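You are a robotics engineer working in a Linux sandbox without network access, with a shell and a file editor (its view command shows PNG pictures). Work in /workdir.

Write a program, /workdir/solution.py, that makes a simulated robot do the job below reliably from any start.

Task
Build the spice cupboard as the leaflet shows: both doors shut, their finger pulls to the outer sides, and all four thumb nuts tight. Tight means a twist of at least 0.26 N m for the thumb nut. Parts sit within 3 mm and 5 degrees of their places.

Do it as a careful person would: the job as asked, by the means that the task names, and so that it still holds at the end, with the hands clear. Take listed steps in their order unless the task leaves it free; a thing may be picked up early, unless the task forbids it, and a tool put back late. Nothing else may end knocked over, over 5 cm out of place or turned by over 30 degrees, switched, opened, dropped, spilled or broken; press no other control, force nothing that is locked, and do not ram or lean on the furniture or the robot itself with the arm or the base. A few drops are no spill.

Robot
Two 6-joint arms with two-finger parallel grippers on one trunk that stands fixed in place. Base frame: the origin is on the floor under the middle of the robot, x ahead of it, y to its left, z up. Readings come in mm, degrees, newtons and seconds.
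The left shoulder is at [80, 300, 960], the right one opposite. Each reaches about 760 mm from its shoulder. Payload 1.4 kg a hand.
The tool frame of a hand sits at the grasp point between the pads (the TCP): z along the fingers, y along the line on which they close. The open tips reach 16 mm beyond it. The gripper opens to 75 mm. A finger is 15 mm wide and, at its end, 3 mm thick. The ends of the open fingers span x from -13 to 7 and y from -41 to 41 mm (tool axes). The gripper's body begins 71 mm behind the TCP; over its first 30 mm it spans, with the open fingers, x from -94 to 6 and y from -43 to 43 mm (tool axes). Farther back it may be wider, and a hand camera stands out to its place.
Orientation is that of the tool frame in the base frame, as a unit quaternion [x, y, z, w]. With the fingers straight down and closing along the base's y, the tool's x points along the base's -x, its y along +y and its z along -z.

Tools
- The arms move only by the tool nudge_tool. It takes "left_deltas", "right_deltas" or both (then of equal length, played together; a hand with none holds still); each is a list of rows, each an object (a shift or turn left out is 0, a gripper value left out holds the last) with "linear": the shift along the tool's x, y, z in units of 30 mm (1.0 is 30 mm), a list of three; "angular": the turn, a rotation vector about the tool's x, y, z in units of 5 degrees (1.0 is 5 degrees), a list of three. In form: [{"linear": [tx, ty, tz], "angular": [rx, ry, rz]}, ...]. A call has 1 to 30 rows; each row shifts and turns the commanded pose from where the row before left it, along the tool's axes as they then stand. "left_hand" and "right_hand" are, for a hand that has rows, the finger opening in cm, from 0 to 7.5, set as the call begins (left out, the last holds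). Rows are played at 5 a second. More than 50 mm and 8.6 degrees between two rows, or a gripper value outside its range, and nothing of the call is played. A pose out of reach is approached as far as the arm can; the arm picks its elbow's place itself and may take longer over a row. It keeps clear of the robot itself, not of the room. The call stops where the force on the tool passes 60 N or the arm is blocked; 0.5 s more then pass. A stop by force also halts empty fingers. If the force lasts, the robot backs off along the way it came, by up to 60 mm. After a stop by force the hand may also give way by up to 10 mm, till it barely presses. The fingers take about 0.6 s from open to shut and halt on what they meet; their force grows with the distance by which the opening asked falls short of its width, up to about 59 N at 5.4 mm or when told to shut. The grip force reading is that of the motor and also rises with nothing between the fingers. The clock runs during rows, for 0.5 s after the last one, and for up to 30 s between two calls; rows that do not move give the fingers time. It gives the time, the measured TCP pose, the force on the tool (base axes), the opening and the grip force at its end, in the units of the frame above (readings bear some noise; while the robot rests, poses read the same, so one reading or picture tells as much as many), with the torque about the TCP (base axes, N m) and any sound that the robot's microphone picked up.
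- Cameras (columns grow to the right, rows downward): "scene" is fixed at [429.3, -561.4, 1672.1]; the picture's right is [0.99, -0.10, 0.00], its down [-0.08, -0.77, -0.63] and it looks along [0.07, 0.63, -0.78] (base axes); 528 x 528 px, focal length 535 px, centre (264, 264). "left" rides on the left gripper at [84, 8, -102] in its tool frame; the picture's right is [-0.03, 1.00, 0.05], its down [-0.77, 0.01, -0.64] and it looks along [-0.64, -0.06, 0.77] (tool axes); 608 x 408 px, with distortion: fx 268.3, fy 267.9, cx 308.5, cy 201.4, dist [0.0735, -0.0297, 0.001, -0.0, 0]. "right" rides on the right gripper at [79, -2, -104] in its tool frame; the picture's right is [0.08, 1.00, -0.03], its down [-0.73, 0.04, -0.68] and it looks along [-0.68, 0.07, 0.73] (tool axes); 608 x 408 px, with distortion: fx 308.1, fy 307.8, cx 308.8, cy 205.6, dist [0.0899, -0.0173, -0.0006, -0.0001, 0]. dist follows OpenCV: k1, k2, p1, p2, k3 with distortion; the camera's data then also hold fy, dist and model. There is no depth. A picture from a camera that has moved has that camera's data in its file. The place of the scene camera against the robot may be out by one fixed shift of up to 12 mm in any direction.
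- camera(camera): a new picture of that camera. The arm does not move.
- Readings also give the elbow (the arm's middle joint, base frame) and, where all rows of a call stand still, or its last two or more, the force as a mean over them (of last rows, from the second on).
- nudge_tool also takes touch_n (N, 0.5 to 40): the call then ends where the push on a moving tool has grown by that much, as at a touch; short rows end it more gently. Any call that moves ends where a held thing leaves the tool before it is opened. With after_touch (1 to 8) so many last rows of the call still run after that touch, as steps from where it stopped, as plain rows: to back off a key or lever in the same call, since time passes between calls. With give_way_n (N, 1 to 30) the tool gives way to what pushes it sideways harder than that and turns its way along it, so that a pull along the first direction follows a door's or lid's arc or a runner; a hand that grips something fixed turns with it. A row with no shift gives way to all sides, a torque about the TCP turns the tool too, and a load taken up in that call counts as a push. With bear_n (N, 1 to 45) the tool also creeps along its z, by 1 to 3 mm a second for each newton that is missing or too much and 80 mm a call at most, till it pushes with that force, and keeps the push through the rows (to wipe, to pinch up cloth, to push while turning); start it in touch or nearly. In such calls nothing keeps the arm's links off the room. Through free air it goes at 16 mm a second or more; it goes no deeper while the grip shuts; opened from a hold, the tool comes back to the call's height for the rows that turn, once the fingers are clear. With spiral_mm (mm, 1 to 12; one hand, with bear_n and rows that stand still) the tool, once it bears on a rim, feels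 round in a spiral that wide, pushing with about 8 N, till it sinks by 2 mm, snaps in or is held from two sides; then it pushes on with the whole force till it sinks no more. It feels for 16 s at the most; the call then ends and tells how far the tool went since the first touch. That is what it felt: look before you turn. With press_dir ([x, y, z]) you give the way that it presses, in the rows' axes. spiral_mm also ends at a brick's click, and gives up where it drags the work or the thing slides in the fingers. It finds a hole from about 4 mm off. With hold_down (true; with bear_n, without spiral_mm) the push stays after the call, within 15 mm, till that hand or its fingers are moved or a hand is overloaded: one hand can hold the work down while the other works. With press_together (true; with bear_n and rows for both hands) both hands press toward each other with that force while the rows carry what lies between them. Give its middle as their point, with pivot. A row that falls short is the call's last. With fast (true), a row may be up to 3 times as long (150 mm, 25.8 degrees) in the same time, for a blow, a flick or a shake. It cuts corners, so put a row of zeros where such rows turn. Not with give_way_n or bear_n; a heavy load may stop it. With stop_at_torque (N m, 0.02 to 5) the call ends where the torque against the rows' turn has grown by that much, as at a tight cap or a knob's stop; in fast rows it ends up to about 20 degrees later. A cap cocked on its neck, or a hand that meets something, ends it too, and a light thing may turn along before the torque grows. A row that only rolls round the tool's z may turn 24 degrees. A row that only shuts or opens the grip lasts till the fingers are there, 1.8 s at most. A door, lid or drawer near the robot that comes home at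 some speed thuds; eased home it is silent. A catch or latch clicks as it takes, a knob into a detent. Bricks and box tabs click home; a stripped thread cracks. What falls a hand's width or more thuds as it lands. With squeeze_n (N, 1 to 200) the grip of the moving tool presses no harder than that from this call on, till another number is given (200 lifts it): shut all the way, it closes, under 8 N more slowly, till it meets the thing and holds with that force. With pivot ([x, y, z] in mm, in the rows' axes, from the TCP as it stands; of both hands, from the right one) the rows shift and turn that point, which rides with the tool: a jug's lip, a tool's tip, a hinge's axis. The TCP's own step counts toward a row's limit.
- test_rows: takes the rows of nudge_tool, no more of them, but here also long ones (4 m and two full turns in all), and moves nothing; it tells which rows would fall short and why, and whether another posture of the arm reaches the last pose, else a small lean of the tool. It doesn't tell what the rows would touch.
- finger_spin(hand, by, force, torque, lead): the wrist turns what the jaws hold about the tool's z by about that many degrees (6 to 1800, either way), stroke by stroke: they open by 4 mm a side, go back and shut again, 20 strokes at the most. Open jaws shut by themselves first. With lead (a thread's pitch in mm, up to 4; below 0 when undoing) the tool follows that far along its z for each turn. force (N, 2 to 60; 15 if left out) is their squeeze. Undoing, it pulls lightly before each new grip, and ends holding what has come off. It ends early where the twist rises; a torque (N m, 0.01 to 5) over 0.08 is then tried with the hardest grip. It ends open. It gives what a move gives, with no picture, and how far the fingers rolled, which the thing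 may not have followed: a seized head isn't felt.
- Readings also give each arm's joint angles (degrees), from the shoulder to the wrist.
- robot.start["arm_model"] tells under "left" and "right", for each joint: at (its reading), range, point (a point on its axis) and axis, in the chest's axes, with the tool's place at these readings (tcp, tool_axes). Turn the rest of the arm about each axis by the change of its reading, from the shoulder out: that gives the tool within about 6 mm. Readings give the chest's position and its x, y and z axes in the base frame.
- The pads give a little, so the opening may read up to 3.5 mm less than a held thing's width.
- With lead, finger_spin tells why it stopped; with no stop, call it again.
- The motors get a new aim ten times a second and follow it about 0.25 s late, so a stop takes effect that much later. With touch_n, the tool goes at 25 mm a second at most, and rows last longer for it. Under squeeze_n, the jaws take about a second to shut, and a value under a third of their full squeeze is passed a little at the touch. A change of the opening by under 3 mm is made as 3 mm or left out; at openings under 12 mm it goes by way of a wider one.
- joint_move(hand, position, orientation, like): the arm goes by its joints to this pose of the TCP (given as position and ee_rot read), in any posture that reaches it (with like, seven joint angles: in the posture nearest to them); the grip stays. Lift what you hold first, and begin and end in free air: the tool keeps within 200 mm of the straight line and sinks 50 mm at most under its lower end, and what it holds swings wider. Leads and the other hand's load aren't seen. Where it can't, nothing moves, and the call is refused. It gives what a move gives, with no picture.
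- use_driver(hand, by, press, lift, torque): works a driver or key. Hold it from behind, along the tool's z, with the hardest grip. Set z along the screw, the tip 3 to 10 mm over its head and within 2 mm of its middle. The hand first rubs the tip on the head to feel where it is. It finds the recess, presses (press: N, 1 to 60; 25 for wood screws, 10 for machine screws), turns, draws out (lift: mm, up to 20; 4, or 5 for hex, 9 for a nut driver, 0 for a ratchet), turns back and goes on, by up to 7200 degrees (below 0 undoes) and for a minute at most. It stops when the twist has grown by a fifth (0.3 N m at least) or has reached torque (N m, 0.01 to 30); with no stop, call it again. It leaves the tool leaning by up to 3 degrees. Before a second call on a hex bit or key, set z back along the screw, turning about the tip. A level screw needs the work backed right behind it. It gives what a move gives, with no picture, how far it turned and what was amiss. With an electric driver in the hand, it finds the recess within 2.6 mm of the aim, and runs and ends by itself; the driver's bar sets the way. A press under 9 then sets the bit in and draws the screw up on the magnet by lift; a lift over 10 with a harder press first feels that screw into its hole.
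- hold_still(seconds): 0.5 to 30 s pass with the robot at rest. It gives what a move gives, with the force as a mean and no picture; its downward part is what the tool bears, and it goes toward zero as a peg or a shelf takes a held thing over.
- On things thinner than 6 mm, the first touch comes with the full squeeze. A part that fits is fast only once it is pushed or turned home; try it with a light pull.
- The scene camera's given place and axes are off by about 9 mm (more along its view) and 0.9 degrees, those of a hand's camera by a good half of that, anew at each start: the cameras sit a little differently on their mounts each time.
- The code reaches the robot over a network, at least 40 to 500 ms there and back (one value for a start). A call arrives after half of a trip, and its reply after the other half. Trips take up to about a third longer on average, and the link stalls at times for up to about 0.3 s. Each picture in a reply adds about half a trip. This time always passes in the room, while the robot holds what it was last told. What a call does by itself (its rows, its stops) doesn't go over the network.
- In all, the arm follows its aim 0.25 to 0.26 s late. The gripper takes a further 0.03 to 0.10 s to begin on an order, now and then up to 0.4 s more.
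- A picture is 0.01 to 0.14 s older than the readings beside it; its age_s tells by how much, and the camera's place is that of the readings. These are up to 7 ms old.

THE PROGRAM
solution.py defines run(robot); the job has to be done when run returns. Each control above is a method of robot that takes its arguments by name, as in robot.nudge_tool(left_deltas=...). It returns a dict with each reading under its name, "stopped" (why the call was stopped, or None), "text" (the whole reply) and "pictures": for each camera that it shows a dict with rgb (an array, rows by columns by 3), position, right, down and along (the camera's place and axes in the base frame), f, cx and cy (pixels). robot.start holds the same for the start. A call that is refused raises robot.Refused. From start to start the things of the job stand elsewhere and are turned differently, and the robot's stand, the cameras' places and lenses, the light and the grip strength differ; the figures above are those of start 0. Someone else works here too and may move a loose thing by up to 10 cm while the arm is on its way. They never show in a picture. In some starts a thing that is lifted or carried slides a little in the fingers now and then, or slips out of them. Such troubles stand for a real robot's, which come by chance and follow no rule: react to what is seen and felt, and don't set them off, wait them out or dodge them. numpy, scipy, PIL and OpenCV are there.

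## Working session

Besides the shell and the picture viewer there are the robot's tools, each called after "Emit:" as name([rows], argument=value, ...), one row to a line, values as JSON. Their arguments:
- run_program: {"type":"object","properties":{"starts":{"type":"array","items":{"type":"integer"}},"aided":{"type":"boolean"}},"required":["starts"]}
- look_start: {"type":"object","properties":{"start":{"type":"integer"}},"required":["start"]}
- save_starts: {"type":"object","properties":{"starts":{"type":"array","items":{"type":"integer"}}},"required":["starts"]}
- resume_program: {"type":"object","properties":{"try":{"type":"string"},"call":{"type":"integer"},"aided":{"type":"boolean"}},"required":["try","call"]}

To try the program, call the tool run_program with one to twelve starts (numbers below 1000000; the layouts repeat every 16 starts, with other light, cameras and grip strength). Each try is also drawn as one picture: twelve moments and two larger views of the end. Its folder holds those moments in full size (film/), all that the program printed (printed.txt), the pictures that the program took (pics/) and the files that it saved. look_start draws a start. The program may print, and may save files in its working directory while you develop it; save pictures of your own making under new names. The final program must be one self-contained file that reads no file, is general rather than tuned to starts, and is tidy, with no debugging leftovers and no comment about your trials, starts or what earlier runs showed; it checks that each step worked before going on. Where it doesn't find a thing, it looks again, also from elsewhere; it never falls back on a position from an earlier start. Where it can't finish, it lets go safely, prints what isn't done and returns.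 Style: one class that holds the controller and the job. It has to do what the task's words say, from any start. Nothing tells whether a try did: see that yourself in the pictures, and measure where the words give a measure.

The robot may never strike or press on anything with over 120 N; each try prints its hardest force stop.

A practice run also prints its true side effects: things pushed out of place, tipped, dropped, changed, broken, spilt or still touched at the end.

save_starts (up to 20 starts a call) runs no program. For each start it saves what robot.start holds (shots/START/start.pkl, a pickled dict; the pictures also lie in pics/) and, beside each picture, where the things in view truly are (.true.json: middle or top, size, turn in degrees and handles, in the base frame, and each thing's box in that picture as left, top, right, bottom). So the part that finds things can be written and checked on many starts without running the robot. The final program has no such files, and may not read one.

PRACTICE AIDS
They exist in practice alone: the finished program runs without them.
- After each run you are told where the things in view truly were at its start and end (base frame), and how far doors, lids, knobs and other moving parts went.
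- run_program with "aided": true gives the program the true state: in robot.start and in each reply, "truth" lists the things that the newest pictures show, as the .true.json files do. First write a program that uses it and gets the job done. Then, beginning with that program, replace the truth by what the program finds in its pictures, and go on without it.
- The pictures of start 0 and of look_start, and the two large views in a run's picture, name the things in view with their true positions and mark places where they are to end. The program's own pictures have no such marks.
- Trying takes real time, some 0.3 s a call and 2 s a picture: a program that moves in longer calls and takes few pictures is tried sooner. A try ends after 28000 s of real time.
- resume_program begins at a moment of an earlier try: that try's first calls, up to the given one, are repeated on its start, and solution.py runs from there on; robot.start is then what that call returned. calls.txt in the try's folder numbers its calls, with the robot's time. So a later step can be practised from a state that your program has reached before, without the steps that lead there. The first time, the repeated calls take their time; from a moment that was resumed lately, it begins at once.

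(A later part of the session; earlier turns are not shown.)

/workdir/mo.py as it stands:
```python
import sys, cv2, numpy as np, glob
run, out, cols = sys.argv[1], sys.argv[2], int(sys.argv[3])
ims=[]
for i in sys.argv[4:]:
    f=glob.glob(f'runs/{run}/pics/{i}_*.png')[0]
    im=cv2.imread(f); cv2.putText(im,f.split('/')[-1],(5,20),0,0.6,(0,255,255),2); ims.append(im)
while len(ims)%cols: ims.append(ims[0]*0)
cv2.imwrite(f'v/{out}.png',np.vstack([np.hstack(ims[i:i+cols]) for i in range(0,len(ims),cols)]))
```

View /workdir/v/a.png

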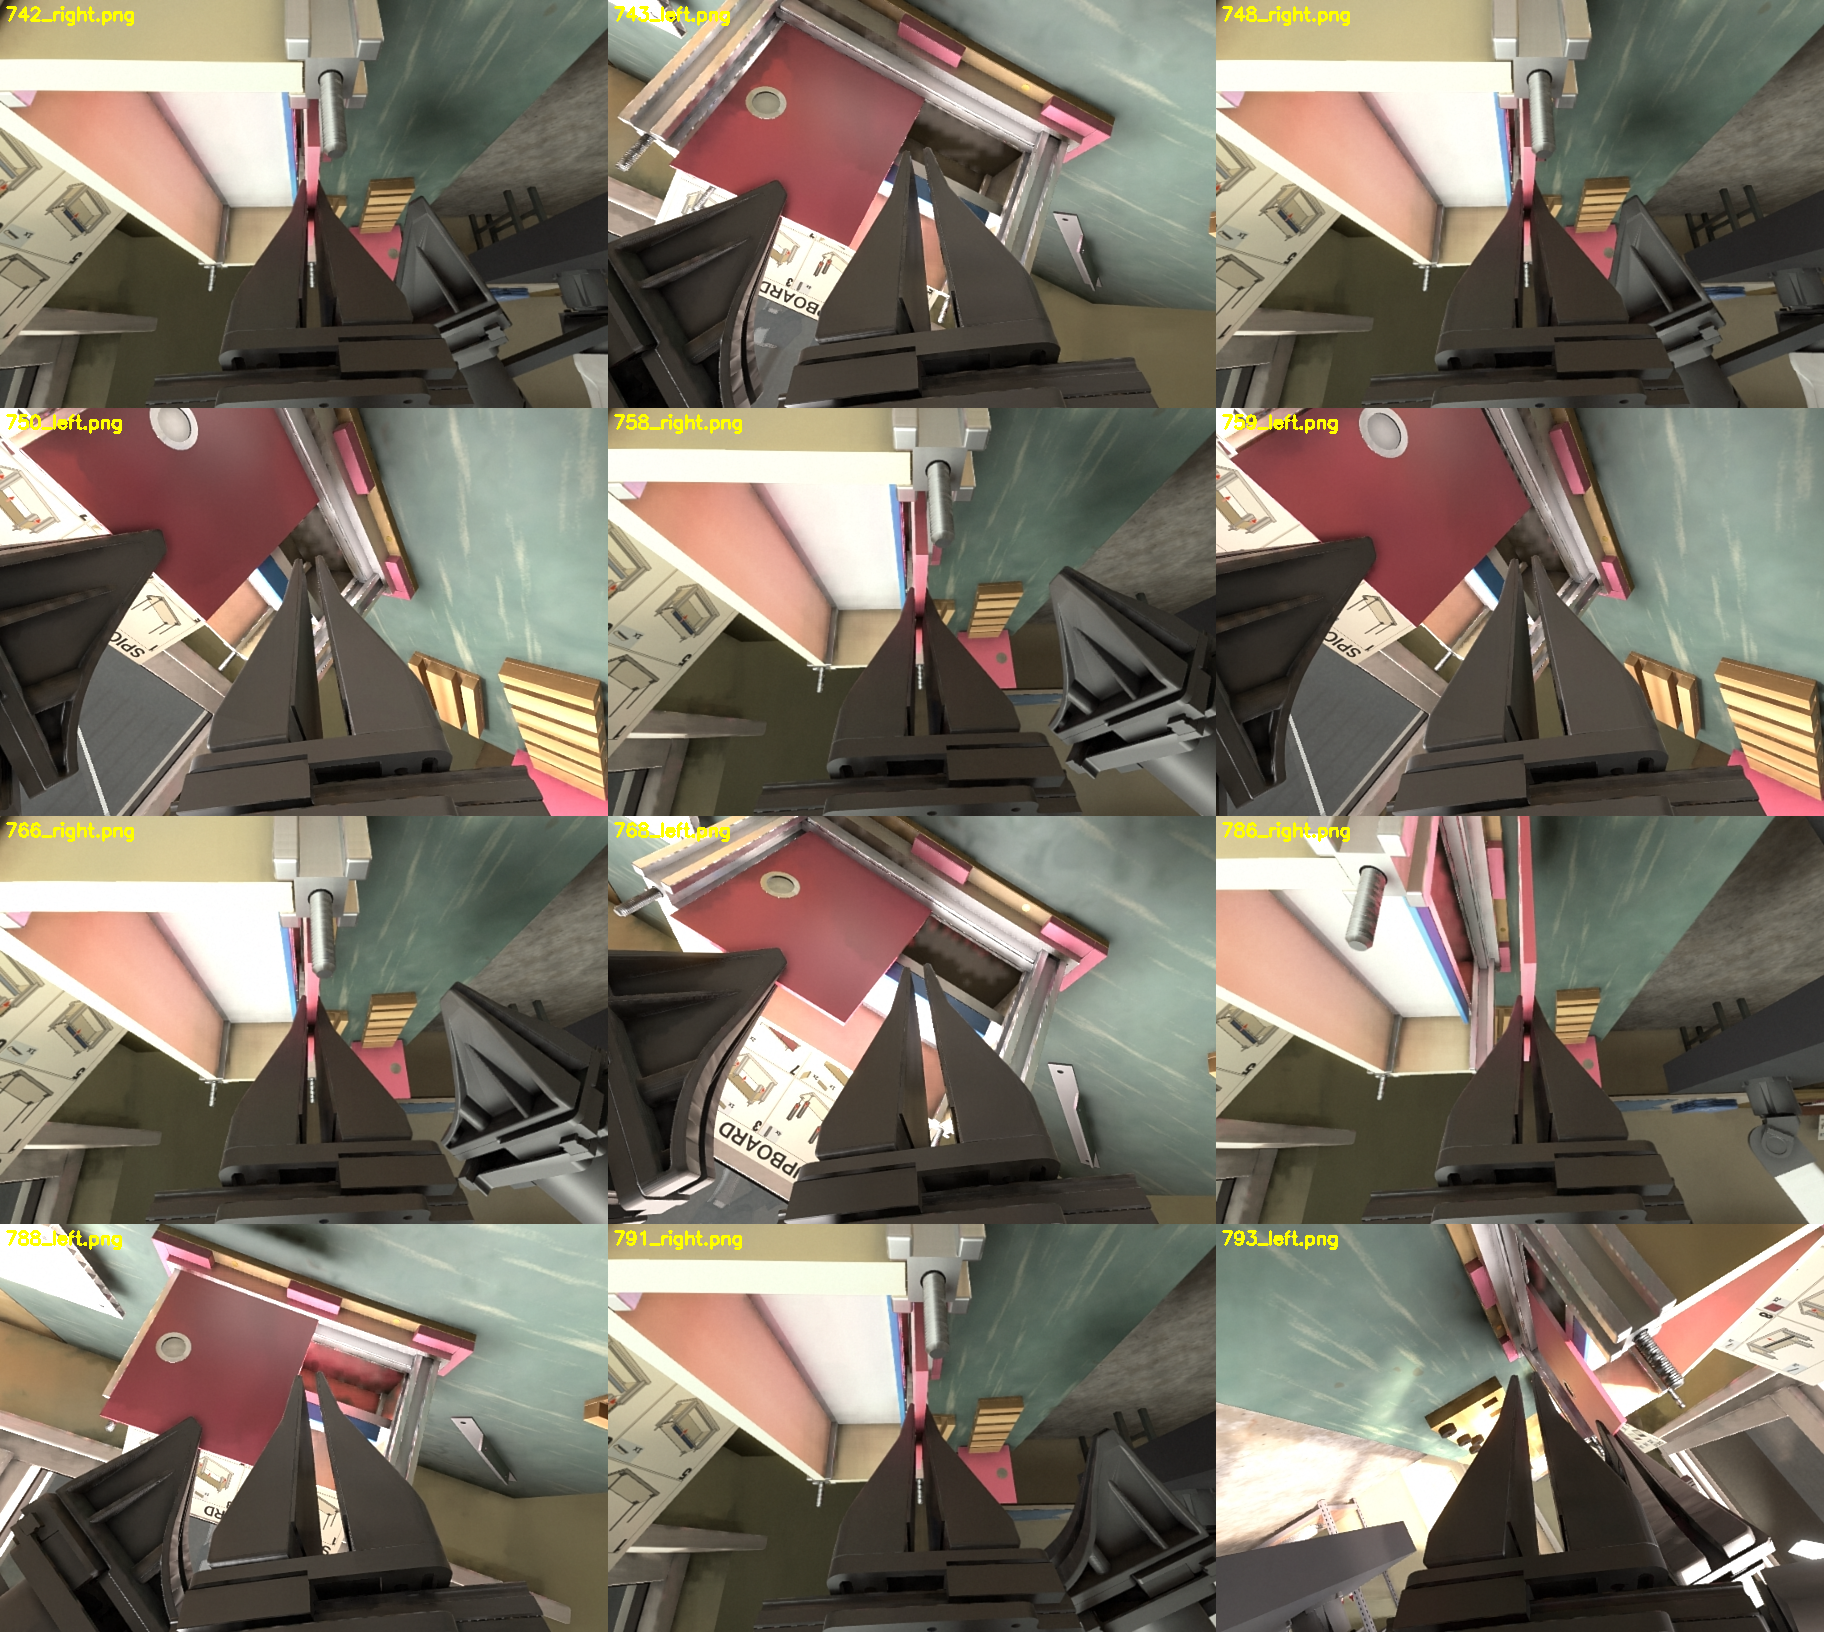

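View /workdir/v/b.png

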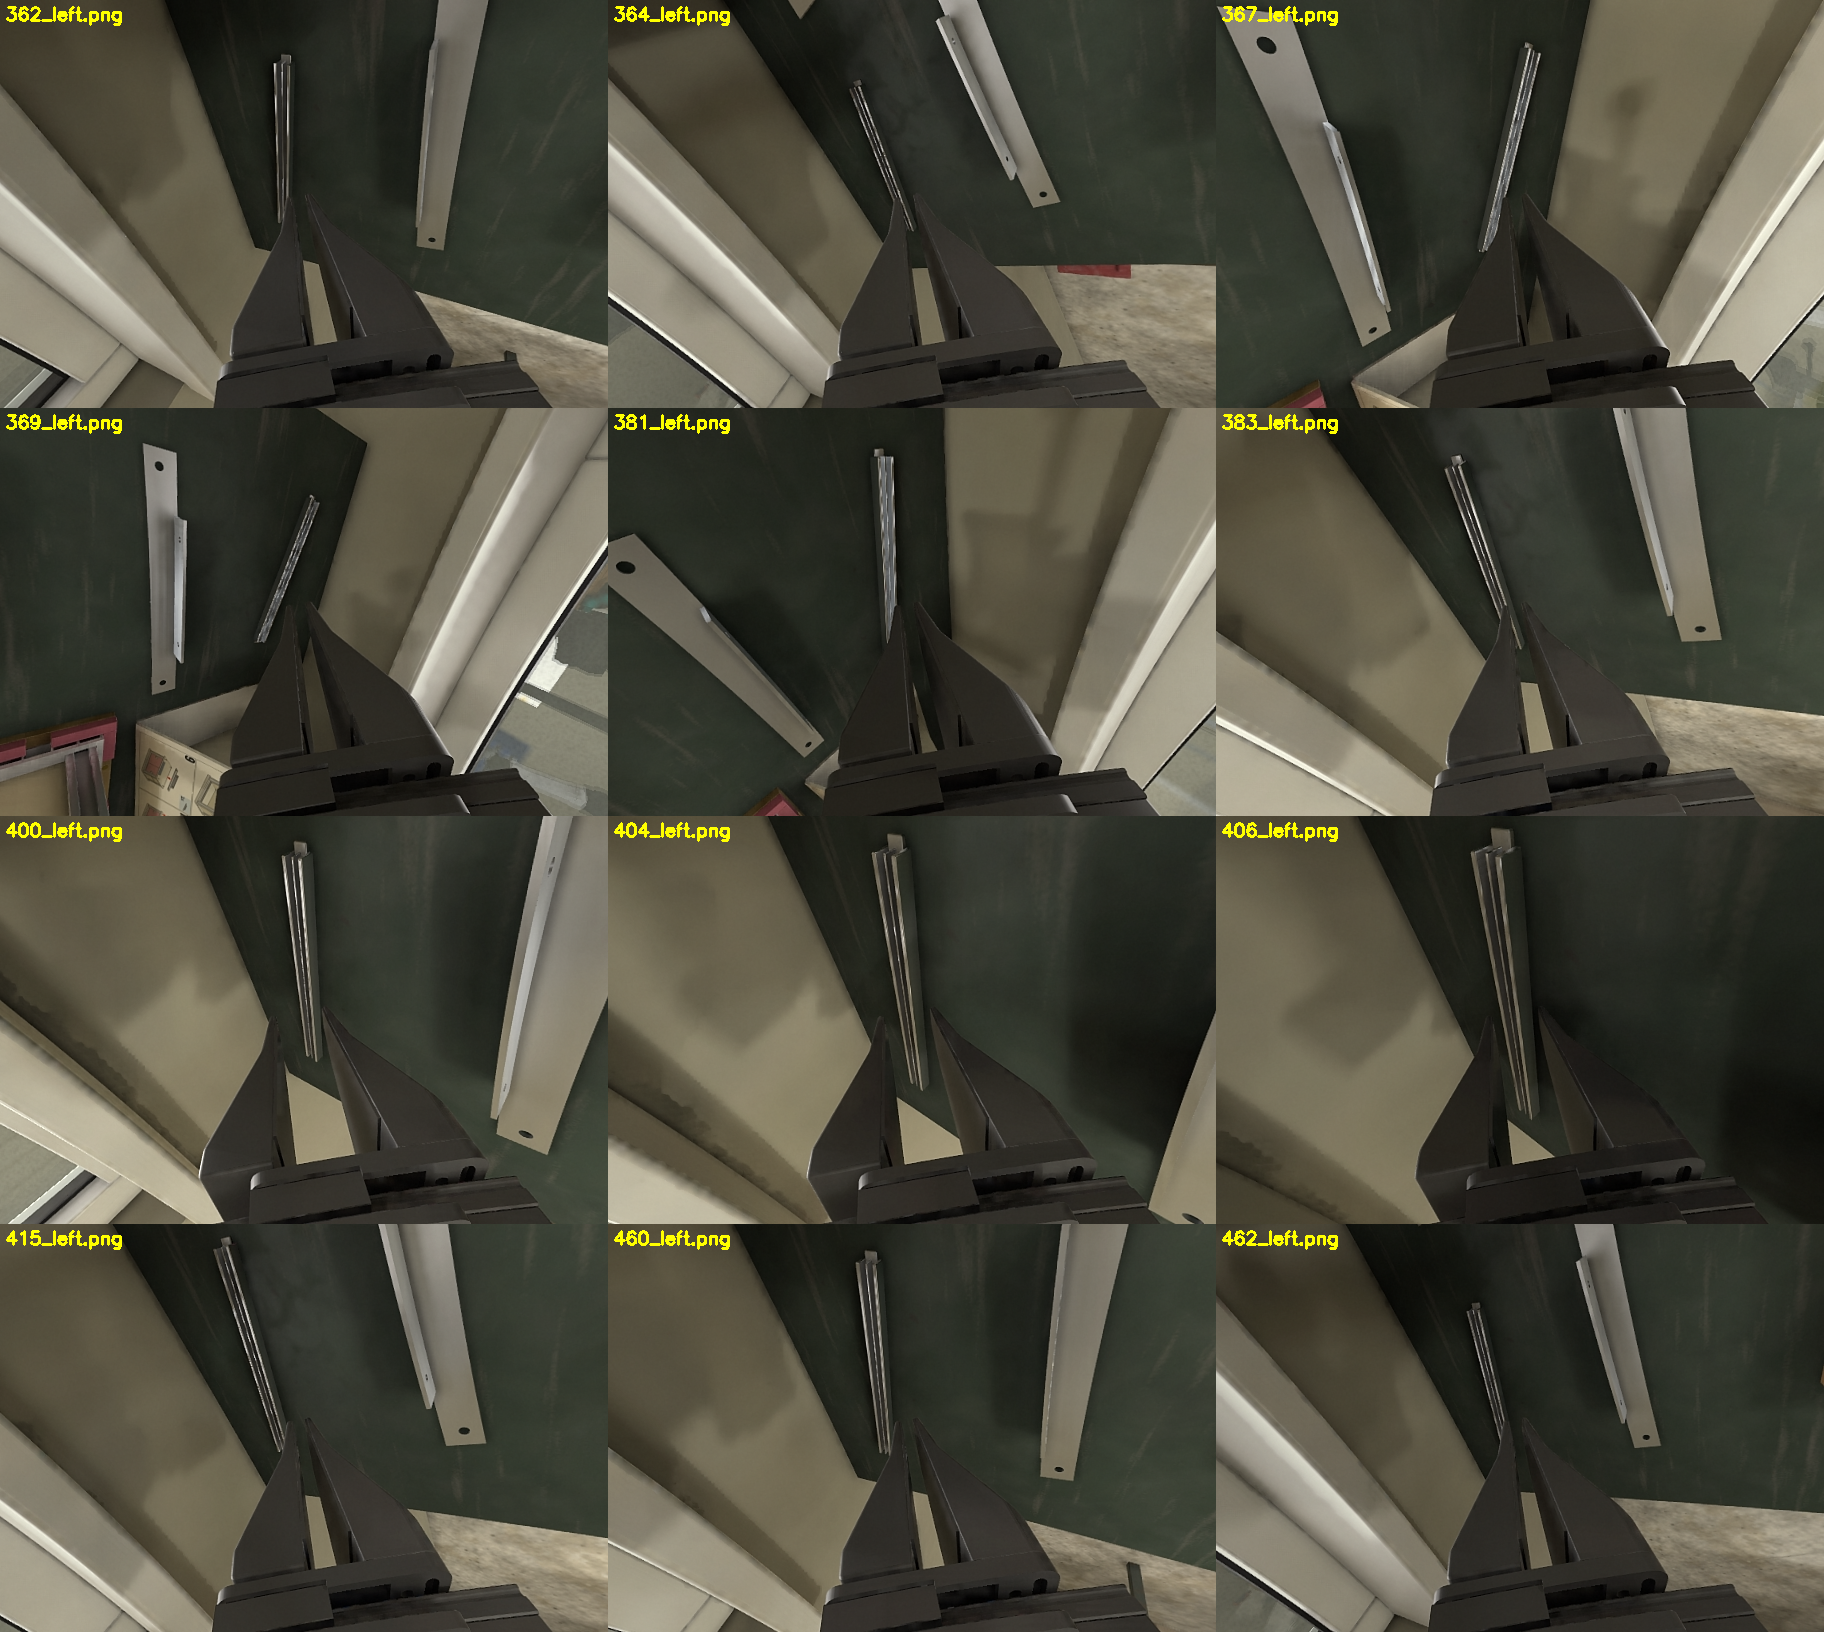

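```bash
cd /workdir; python mo.py 027_start164 a 3 742 743 748 750 758 759 766 768 786 788 791 793; sed -n 64,115p src/20_vision.py; sed -n 1,92p src/30_motion.py; sed -n 141,220p src/30_motion.py; grep -n -i "trunk\|chest\|HANDY\|DOOR_AJAR\|\"door\"" src/00_head.py src/05_shapes.py src/07_holds.py src/10_state.py | cut -c1-220
```

```text
    @staticmethod
    def hidden(eye, points, solids):
        """Which points lie behind any of the convex solids."""
        out = np.zeros(len(points), bool)
        points = np.c_[points, np.ones(len(points))].astype(np.float32)
        for planes, a in zip(solids.astype(np.float32), (solids @ np.r_[eye, 1]).astype(np.float32)):
            facing = a > 0
            if facing.any():
                behind = np.flatnonzero((planes[facing] @ points.T).max(0) < 0)
                if len(behind):
                    b = planes @ points[behind].T
                    t = a[:, None] / (a[:, None] - b + 1e-9)
                    leaves = np.where(b[~facing] > 0, t[~facing], 1).min(0)
                    out[behind[t[facing].max(0) < leaves]] = True
        return out

    def screens(self, view):
        """All that can hide something in this view."""
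        solids = [self.solids(body) + (0, 0, 0, 0.25) for body in self.bodies + self.racks]
        for hand, (q, opening, _) in view.arms.items():
            planes = np.array([b[0] for b in self.arm_blocks(hand, q + self.joint_error(hand, q), opening)])
            solids.append(planes[:4] - (0, 0, 0, 0.5) if hand == view.camera else planes - (0, 0, 0, 1.5))
        return np.concatenate(solids)

    def edge_points(self, body, rows, eye):
        """World middles and directions of some of a body's edge pieces."""
        T, size = self.where(body), self.size_of(body)
        points, along = carry(T, rows[:, :3] * size), rows[:, 3:6] @ T[:3, :3].T
        return points + unit(np.cross(along, points - eye)) * rows[:, 7:] * size, along

    def visible(self, view, bodies):
        """For each body that shows, which of its edge pieces do; not those that are seen along a face."""
        pose = self.camera_frame(view)[0]
        eye = pose[:3, 3]
        points = np.concatenate([self.edge_points(body, body.shape.edges, eye)[0] for body in bodies])
        counts = [len(body.shape.edges) for body in bodies]
        radius = np.abs(np.concatenate([body.shape.edges[:, 7:] for body in bodies]))
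        probes = points + unit(eye - points) * 3 * radius.clip(0, 3)
        seen = self.project(view, pose, points)[1]
        test = seen & np.repeat([len(body.shape.solids) > 0 for body in bodies], counts)
        if test.any():
            seen[test] = ~self.hidden(eye, probes[test], self.screens(view))
        shown = []
        for body, first, count in zip(bodies, np.cumsum([0] + counts), counts):
            which = np.flatnonzero(seen[first:first + count])
            if len(which) and body.kind in SLABS:
                for side in (GRAZING, -GRAZING):
                    aside = self.where(body)[:3, 0] * side * np.linalg.norm(probes[first] - eye)
                    which = which[~self.hidden(eye + aside, probes[first + which], self.solids(body) + (0, 0, 0, 0.05))]
            shown += [(body, which)] * (len(which) >= 4)
        return shown

    # ------------------------------------------------------------ keeping clear

    def reach(self, hand, tools):
        """True joint angles for tool poses, and how far they are inside their ranges."""
        q = backward(hand, tools)
        return q, self.room(hand, q)

    def room(self, hand, q):
        room = np.array(joint_room(q) + 3 * DEG)
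        near = room > 0
        room[near] = np.minimum(room[near], joint_room(q[near] - self.joint_error(hand, q[near]) * (1, 1, 0, 1, 1, 1)))
        return room

    def within_reach(self, hand, tool):
        """Joint angles for this pose or, beyond a joint's range, for one that is rather turned than shifted."""
        q, load = backward(hand, tool), self.arms[hand].load
        error = self.joint_error(hand, q.clip(JOINT_LOW, JOINT_HIGH))
        low = JOINT_LOW - JOINT_SPARE * (0.5, 0.5, 0.2, 0.5, 0.5, 0.5) + error.clip(-1.5 * DEG)
        high = JOINT_HIGH + JOINT_SPARE / 2 + error.clip(None, 1.5 * DEG)
        if ((q > low) & (q < high)).all():
            return q
        points = carry(inverse(self.held(hand)), FITS[load.kind].points) if load else np.zeros((1, 3))

        def off(angles):
            T = inverse(tool) @ forward(hand, angles)
            return np.r_[(carry(T, points) - points).ravel(), 50 * six_of(T)[3:]]

        return least_squares(off, q.clip(low, high), bounds=(low, high), max_nfev=20).x

    def blocks(self, body, pose=None):
        return [block(b * self.size_of(body), self.where(body) if pose is None else pose) for b in body.shape.bulk]

    def obstacles(self, *but):
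        """All that stands still, as convex blocks."""
        found = [block(box((0, 1500), 1500, (-60, 0)), self.where("bench"))] + self.unseen
        found += [block(b, np.eye(4)) for b in TRUNK]
        for body in self.bodies + self.racks:
            if not any(body is b for b in but) and not self.in_hand(body):
                found += self.blocks(body)
        return found

    def other_arm(self, hand):
        """The other arm with its load, as it stands and as it is about to stand."""
        other = self.arms[OTHER[hand]]
        found = self.blocks(other.load) if other.load else []
        for q in [self.joints(OTHER[hand]), *other.ahead]:
            found += self.arm_blocks(OTHER[hand], q, other.opening)
        return found

    def hand_beads(self, hand, opening):
        finger = FINGER_BEADS + (0, opening / 2, 0, 0)
        camera = np.c_[carry(self.lens_pose(hand), CAMERA_BEADS[:, :3]), CAMERA_BEADS[:, 3]]
        return np.r_[finger, finger * (1, -1, 1, 1), HAND_BEADS, camera]

    def body_beads(self, body):
        return np.concatenate([beads(b * self.scale, 0.0, 14.0) for b in body.shape.bulk])

    @staticmethod
    def gap(balls, poses, obstacles, most=25.0):
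        """For each pose of a set of balls, their least distance from the obstacles."""
        least = np.full(len(poses), most)
        for first in range(0, len(poses), 400):
            T = poses[first:first + 400].astype(np.float32)
            points = T[:, :3, :3] @ balls[:, :3].T.astype(np.float32) + T[:, :3, 3:]
            low, high, extra = points.min(2), points.max(2), most + balls[:, 3].max()
            for planes, tips in obstacles:
                start, end = tips.min(0) - extra, tips.max(0) + extra
                rows = np.flatnonzero(((high > start) & (low < end)).all(1) & (least[first:first + 400] > -15))
                if len(rows):
                    near = points[rows]
                    i, j = np.nonzero(((near > start[:, None]) & (near < end[:, None])).all(1))
                    np.minimum.at(least, first + rows[i], -depth_in(planes[None], near[i, :, j]) - balls[j, 3])
        return least

    def clearance(self, hand, q, opening, obstacles, load=None, most=25.0):
        """For each row of joint angles, how far the arm and its load stay from the obstacles."""
        frames = links(hand, q)
        least = self.gap(self.hand_beads(hand, opening), frames[6], obstacles, most)
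        for j, balls in ARM_BEADS:
            least = np.minimum(least, self.gap(balls, frames[j], obstacles, most))
        own = [block(b, np.eye(4)) for j, b in ARM_BOXES]
        least = np.minimum(least, self.gap(self.hand_beads(hand, opening),
                                           inverse(frames[1]) @ frames[6], own[:1], most))
        if load:
            poses = frames[6] @ inverse(self.where(hand)) @ self.where(load)
            balls = self.body_beads(load)
            least = np.minimum(least, self.gap(balls, poses, obstacles, most))
            for (j, _), limb in zip(ARM_BOXES, own):
                least = np.minimum(least, self.gap(balls[::3], inverse(frames[j]) @ poses, [limb], most))
        return least

    def route(self, hand, goal, opening):
    def drive(self, hand, path, stride=40.0, opening=None, rest=0, tremble=0.0, shake=False, **options):
        """Follows true joint angles. A tremble on the way and a fading shake at the end undo the joints' friction."""
        arm = self.arms[hand]
        poses, last = [arm.command], backward(hand, arm.command)
        aims = self.as_read(hand, np.maximum(np.reshape(path, (-1, 6)), JOINT_LOW - JOINT_SPARE))
        aims += tremble * np.outer((-1) ** np.arange(len(aims), 0, -1), SHAKE[0])
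        for aim in np.clip(aims, JOINT_LOW - JOINT_SPARE * (1, 1, 1.4, 0.9, 1, 0.7), JOINT_HIGH + 0.7 * JOINT_SPARE):
            for n in itertools.count(1):
                T = np.r_[poses[-1:], forward(hand, np.linspace(last, aim, n + 1)[1:])]
                steps = inverse(T[:-1]) @ T[1:]
                turned = Rotation.from_matrix(steps[:, :3, :3]).magnitude().max()
                if np.linalg.norm(steps[:, :3, 3], axis=1).max() < stride and turned < 8.3 * DEG or n > 200:
                    break
            poses += list(T[1:])
            last = aim
        poses += list(forward(hand, last + SHAKE)) if shake else poses[-1:] * rest
        if opening is not None:
            options[hand + "_hand"] = float(np.clip(opening, 0, 75)) / 10
        for first in range(0, len(poses) - 1, 30):
            part = poses[first:first + 31]
            steps = [six_of(inverse(a) @ b) for a, b in zip(part, part[1:])]
            rows = [{"linear": (s[:3] / 30).tolist(), "angular": (s[3:] / (5 * DEG)).tolist()} for s in steps]
            self.read(self.robot.nudge_tool(**{hand + "_deltas": rows}, **options), hand if shake else None)
            arm.command = part[-1]
            self.check_loads()
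            if self.reply["stopped"] or any("out of reach" in key for key in self.reply):
                self.anchor(hand)
                return False
        return True

    def check_loads(self):
        for hand, arm in self.arms.items():
            if arm.load and arm.opening < 0.7:
                part, arm.load = arm.load, None
                self.anchor(hand)
                self.leave_on(part, "bench")
                self.miss(part, "has slipped out of the fingers")

    def anchor(self, hand, share=1.0):
        """Counts the next move from where the arm has got to."""
        arm = self.arms[hand]
        arm.command = arm.command @ motion(share * six_of(inverse(arm.command) @ forward(hand, arm.q)))

    def travel(self, hand, goal, opening=None, insist=True):
        """Takes an arm to these joint angles, around whatever is in the way; if need be, the other arm leaves."""
        widest = max(self.arms[hand].opening, opening or 0)
        for _ in range(3):
            self.anchor(hand)
            way = self.route(hand, goal, widest)
            if way is not None and (self.drive(hand, way, opening=opening) or effort(self.joints(hand), goal) < 20):
                self.anchor(hand)
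                return True
            if not insist:
                return False
            self.park(OTHER[hand], False)
        raise RuntimeError(f"there is no way for the {hand} arm")

    def glide(self, hand, tools, stride=12.0, **options):
        """Moves the tool in straight lines through these poses."""
        path, T = [], self.where(hand)
        for goal in tools:
            six = six_of(inverse(T) @ goal)
            n = 1 + int(max(np.linalg.norm(six[:3]) / (0.8 * stride), np.linalg.norm(six[3:]) / (6 * DEG)))
            path += [T @ motion(six * (k + 1) / n) for k in range(n)]
            T = goal
        return self.drive(hand, [self.within_reach(hand, T) for T in path], max(stride, 12.0), **options)

    def grip(self, hand, opening, rest=1, **options):
        self.drive(hand, [], opening=opening, rest=rest, **options)

    def settle(self, hand, goal, what=None, points=((0, 0, 10),), within=0.6, tries=5):
        """Corrects the arm till these points of the tool, or of what it holds, are at the goal."""
        for left in range(tries, -1, -1):
            T = self.where(what or hand)
            miss = np.linalg.norm((carry(goal, points) - carry(T, points)) * (1, 1, 0.6), axis=1).max()
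            if miss < within or not left:
                return miss
            self.glide(hand, [goal @ inverse(T) @ self.where(hand)], shake=True)
            self.anchor(hand, 1.0 if miss > 5 else 0.6)

src/05_shapes.py:130:    "door": shape([box(2, 58.75, (0, DOOR))], rings=corners(lambda a, b: ((2 * a, 36, 65), 10.55 + 1.85 * b, 0)),
src/05_shapes.py:145:    + [("door", shift(0, y, RACK_FLOOR) @ turn(2, np.pi / 2) @ turn(1, 2.8 * DEG)) for y in (63, 105)],
src/05_shapes.py:210:TRUNK = ([box((-200, 170), 435, (840, 897)), box((-200, 100), 150, (0, 860)), box(55, 55, (860, 1400))]
src/05_shapes.py:214:SLABS, GRAZING = ("door", "long plank", "short plank"), 5 * DEG
src/05_shapes.py:227:         "door": (90, 83, 76, 68, 30, 15, -15, -30, -68, -76, -83),
src/05_shapes.py:235:RACK_PLAY = {"post": (0.7, 0.7, 0.4, 0.5, 0.5, 2), "door": (0.7, 3, 0.4, 0.2, 2, 1),
src/07_holds.py:47:    "door": hold(shift(0, 0, DOOR), 22, 4, spread(45, 15), lean=54)
src/07_holds.py:74:    "door": fitting(12, both(lambda b: (0, 58 * b, 0))),
src/07_holds.py:88:         + both(lambda b: ("door", shift(3.2 * b - ROD_X, -54 * b, SHEET) @ turn(2, np.pi * (b > 0))))
src/07_holds.py:98:HANDY = 545.0
src/07_holds.py:99:DOOR_AJAR = 10.0
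```

View /workdir/v/a.png

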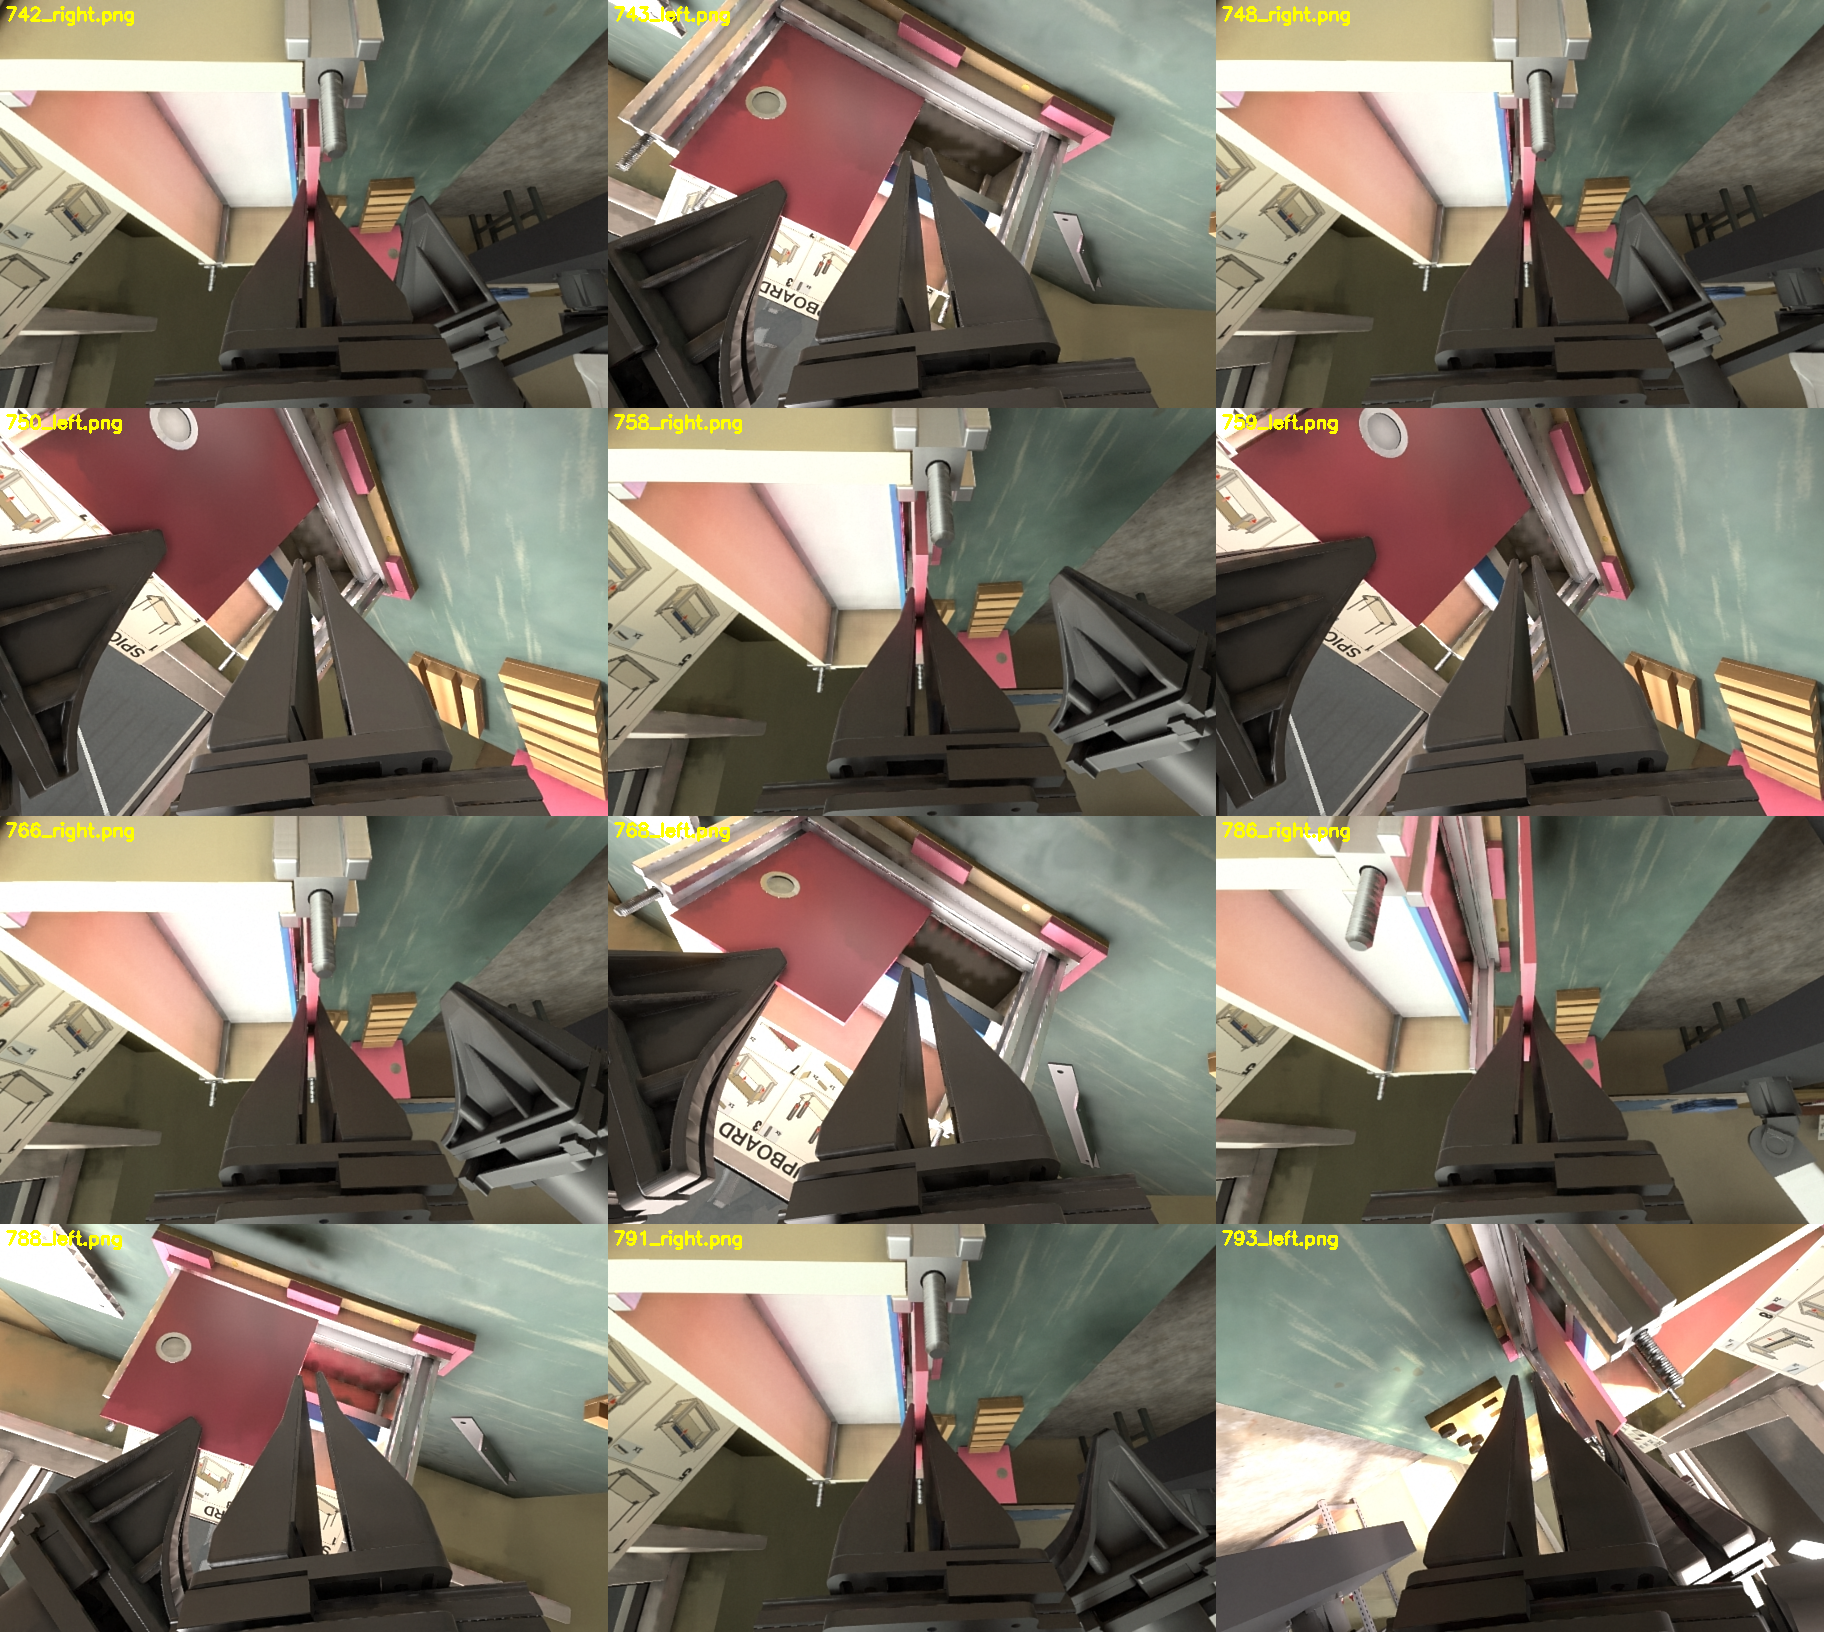

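```bash
cd /workdir && grep -a -n "DRAG\|SET DOWN\|PLAN track\|PLAN rail" runs/026_start147/log.txt | cut -c1-220; cat t78.py; sed -n 1,40p t24.py; ls v/w*.pkl | tr '\n' ' '
```

```text
import sys;sys.path.insert(0,'dev')
from fake import *
from t24 import world
n=int(sys.argv[1])
c=faked(world(n));c.strays=[];c.target=.5;t=time.process_time();log=[];c.say=lambda *a:log.append(a)
for a in c.arms.values():a.firm=False
np.set_printoptions(precision=1,suppress=True)
try:
    for i,(kind,place) in enumerate(STEPS[:8]):
        log.append(('STEP',i,kind));c.carry_out(Record(kind=kind,place=place,part=None,turns=0.))
except Exception as e:print("FAIL",i,kind,traceback.format_exc()[-700:])
k=max(j for j,a in enumerate(log) if a[0]=='STEP')
for a in [a for a in log[k:] if a[0] in("STEP","DRAG","PLAN","SET DOWN","TROUBLE")][:9]:print(*a)
"""planner feasibility over all layouts"""
import sys;sys.path.insert(0,'dev')
from hooks import *
TR=pickle.load(open('v/truths.pkl','rb'))
def world(n):
    c=load(f'v/w{n}.pkl');c.holds={};c.views=c.views[-1:]
    c.bodies=[b for b in c.bodies if b.kind!='track']
    for t in TR[n]:
        if t['name']=='double track' and not any(b.kind=='track' for b in c.bodies):c.bodies.append(c.new_body('track',shift(*t['centre'][:2],0)@turn(2,(t['yaw']+90)*DEG),[1]*6))
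    nuts=[b for b in c.bodies if b.kind=='nut']
    for i in range(4-len(nuts)):c.bodies.append(c.new_body('nut',nuts[0].pose,[1]*6))
    return c
def chain(c,p,place,on):
    hand,k,g=p.hand,p.k,c.grasps(p.part);s=hand[0]+('%+.0f'%(p.lean/DEG) if p.lean else '');tw=c.twins(p.part)
    for _ in range(6):
        cost,lean,end=c.placings(hand,p.part,place,tw@g.tools[k],np.full(len(tw),g.width[k]));j=cost.argmin()
        if g.fits[k] and cost[j]+g.cost[k]<on[hand][k]+.01:return s+'='*int(g.width[k]>50)+(' L%.0f'%(lean[j]/DEG) if lean[j] else '')+(' d%.0f'%end[j] if end[j] else '')
        P=g.pairs;k=np.where((P if hand=='left' else P.T)[k],on[OTHER[hand]],np.inf).argmin();hand=OTHER[hand];s+=hand[0]
if __name__=='__main__':
  only=[a for a in sys.argv[1:] if not a.isdigit()]
  for n in [int(a) for a in sys.argv[1:] if a.isdigit()]:
    c=world(n);out=[];t=time.time()
    for kind,place in STEPS:
        parts=[b for b in c.bodies if b.kind==kind and not b.placed];part=max(parts,key=lambda b:c.middle(b)[0])
        if not only or kind[:3] in only:
            on=c.prospects(part,place);p=c.best_pick(parts,on);part=p.part
            if p.cost<np.inf:out.append('%s:%s'%(kind[:3],chain(c,p,place,on)))
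            else:
                g=c.grasps(part);out.append(kind[:3].upper()+':X('+''.join(h[0] for h in SIDE if any(np.isfinite(c.picks(h,b,g.cost>=0)[0]).any() for b in parts))+'>'+''.join(h[0] for h in SIDE if np.isfinite(c.placings(h,p.part,place,g.tools[g.fits],g.width[g.fits])[0]).any())+')')
        part.placed=True;c.attach(part,c.base,c.sized(place),[.1]*6)
    print(n,'%.0fs'%(time.time()-t),'|'.join(out),flush=True)
v/w0.pkl v/w1.pkl v/w10.pkl v/w11.pkl v/w12.pkl v/w13.pkl v/w14.pkl v/w15.pkl v/w2.pkl v/w3.pkl v/w4.pkl v/w5.pkl v/w6.pkl v/w7.pkl v/w8.pkl v/w9.pkl grep: runs/026_start147/log.txt: No such file or directory
```

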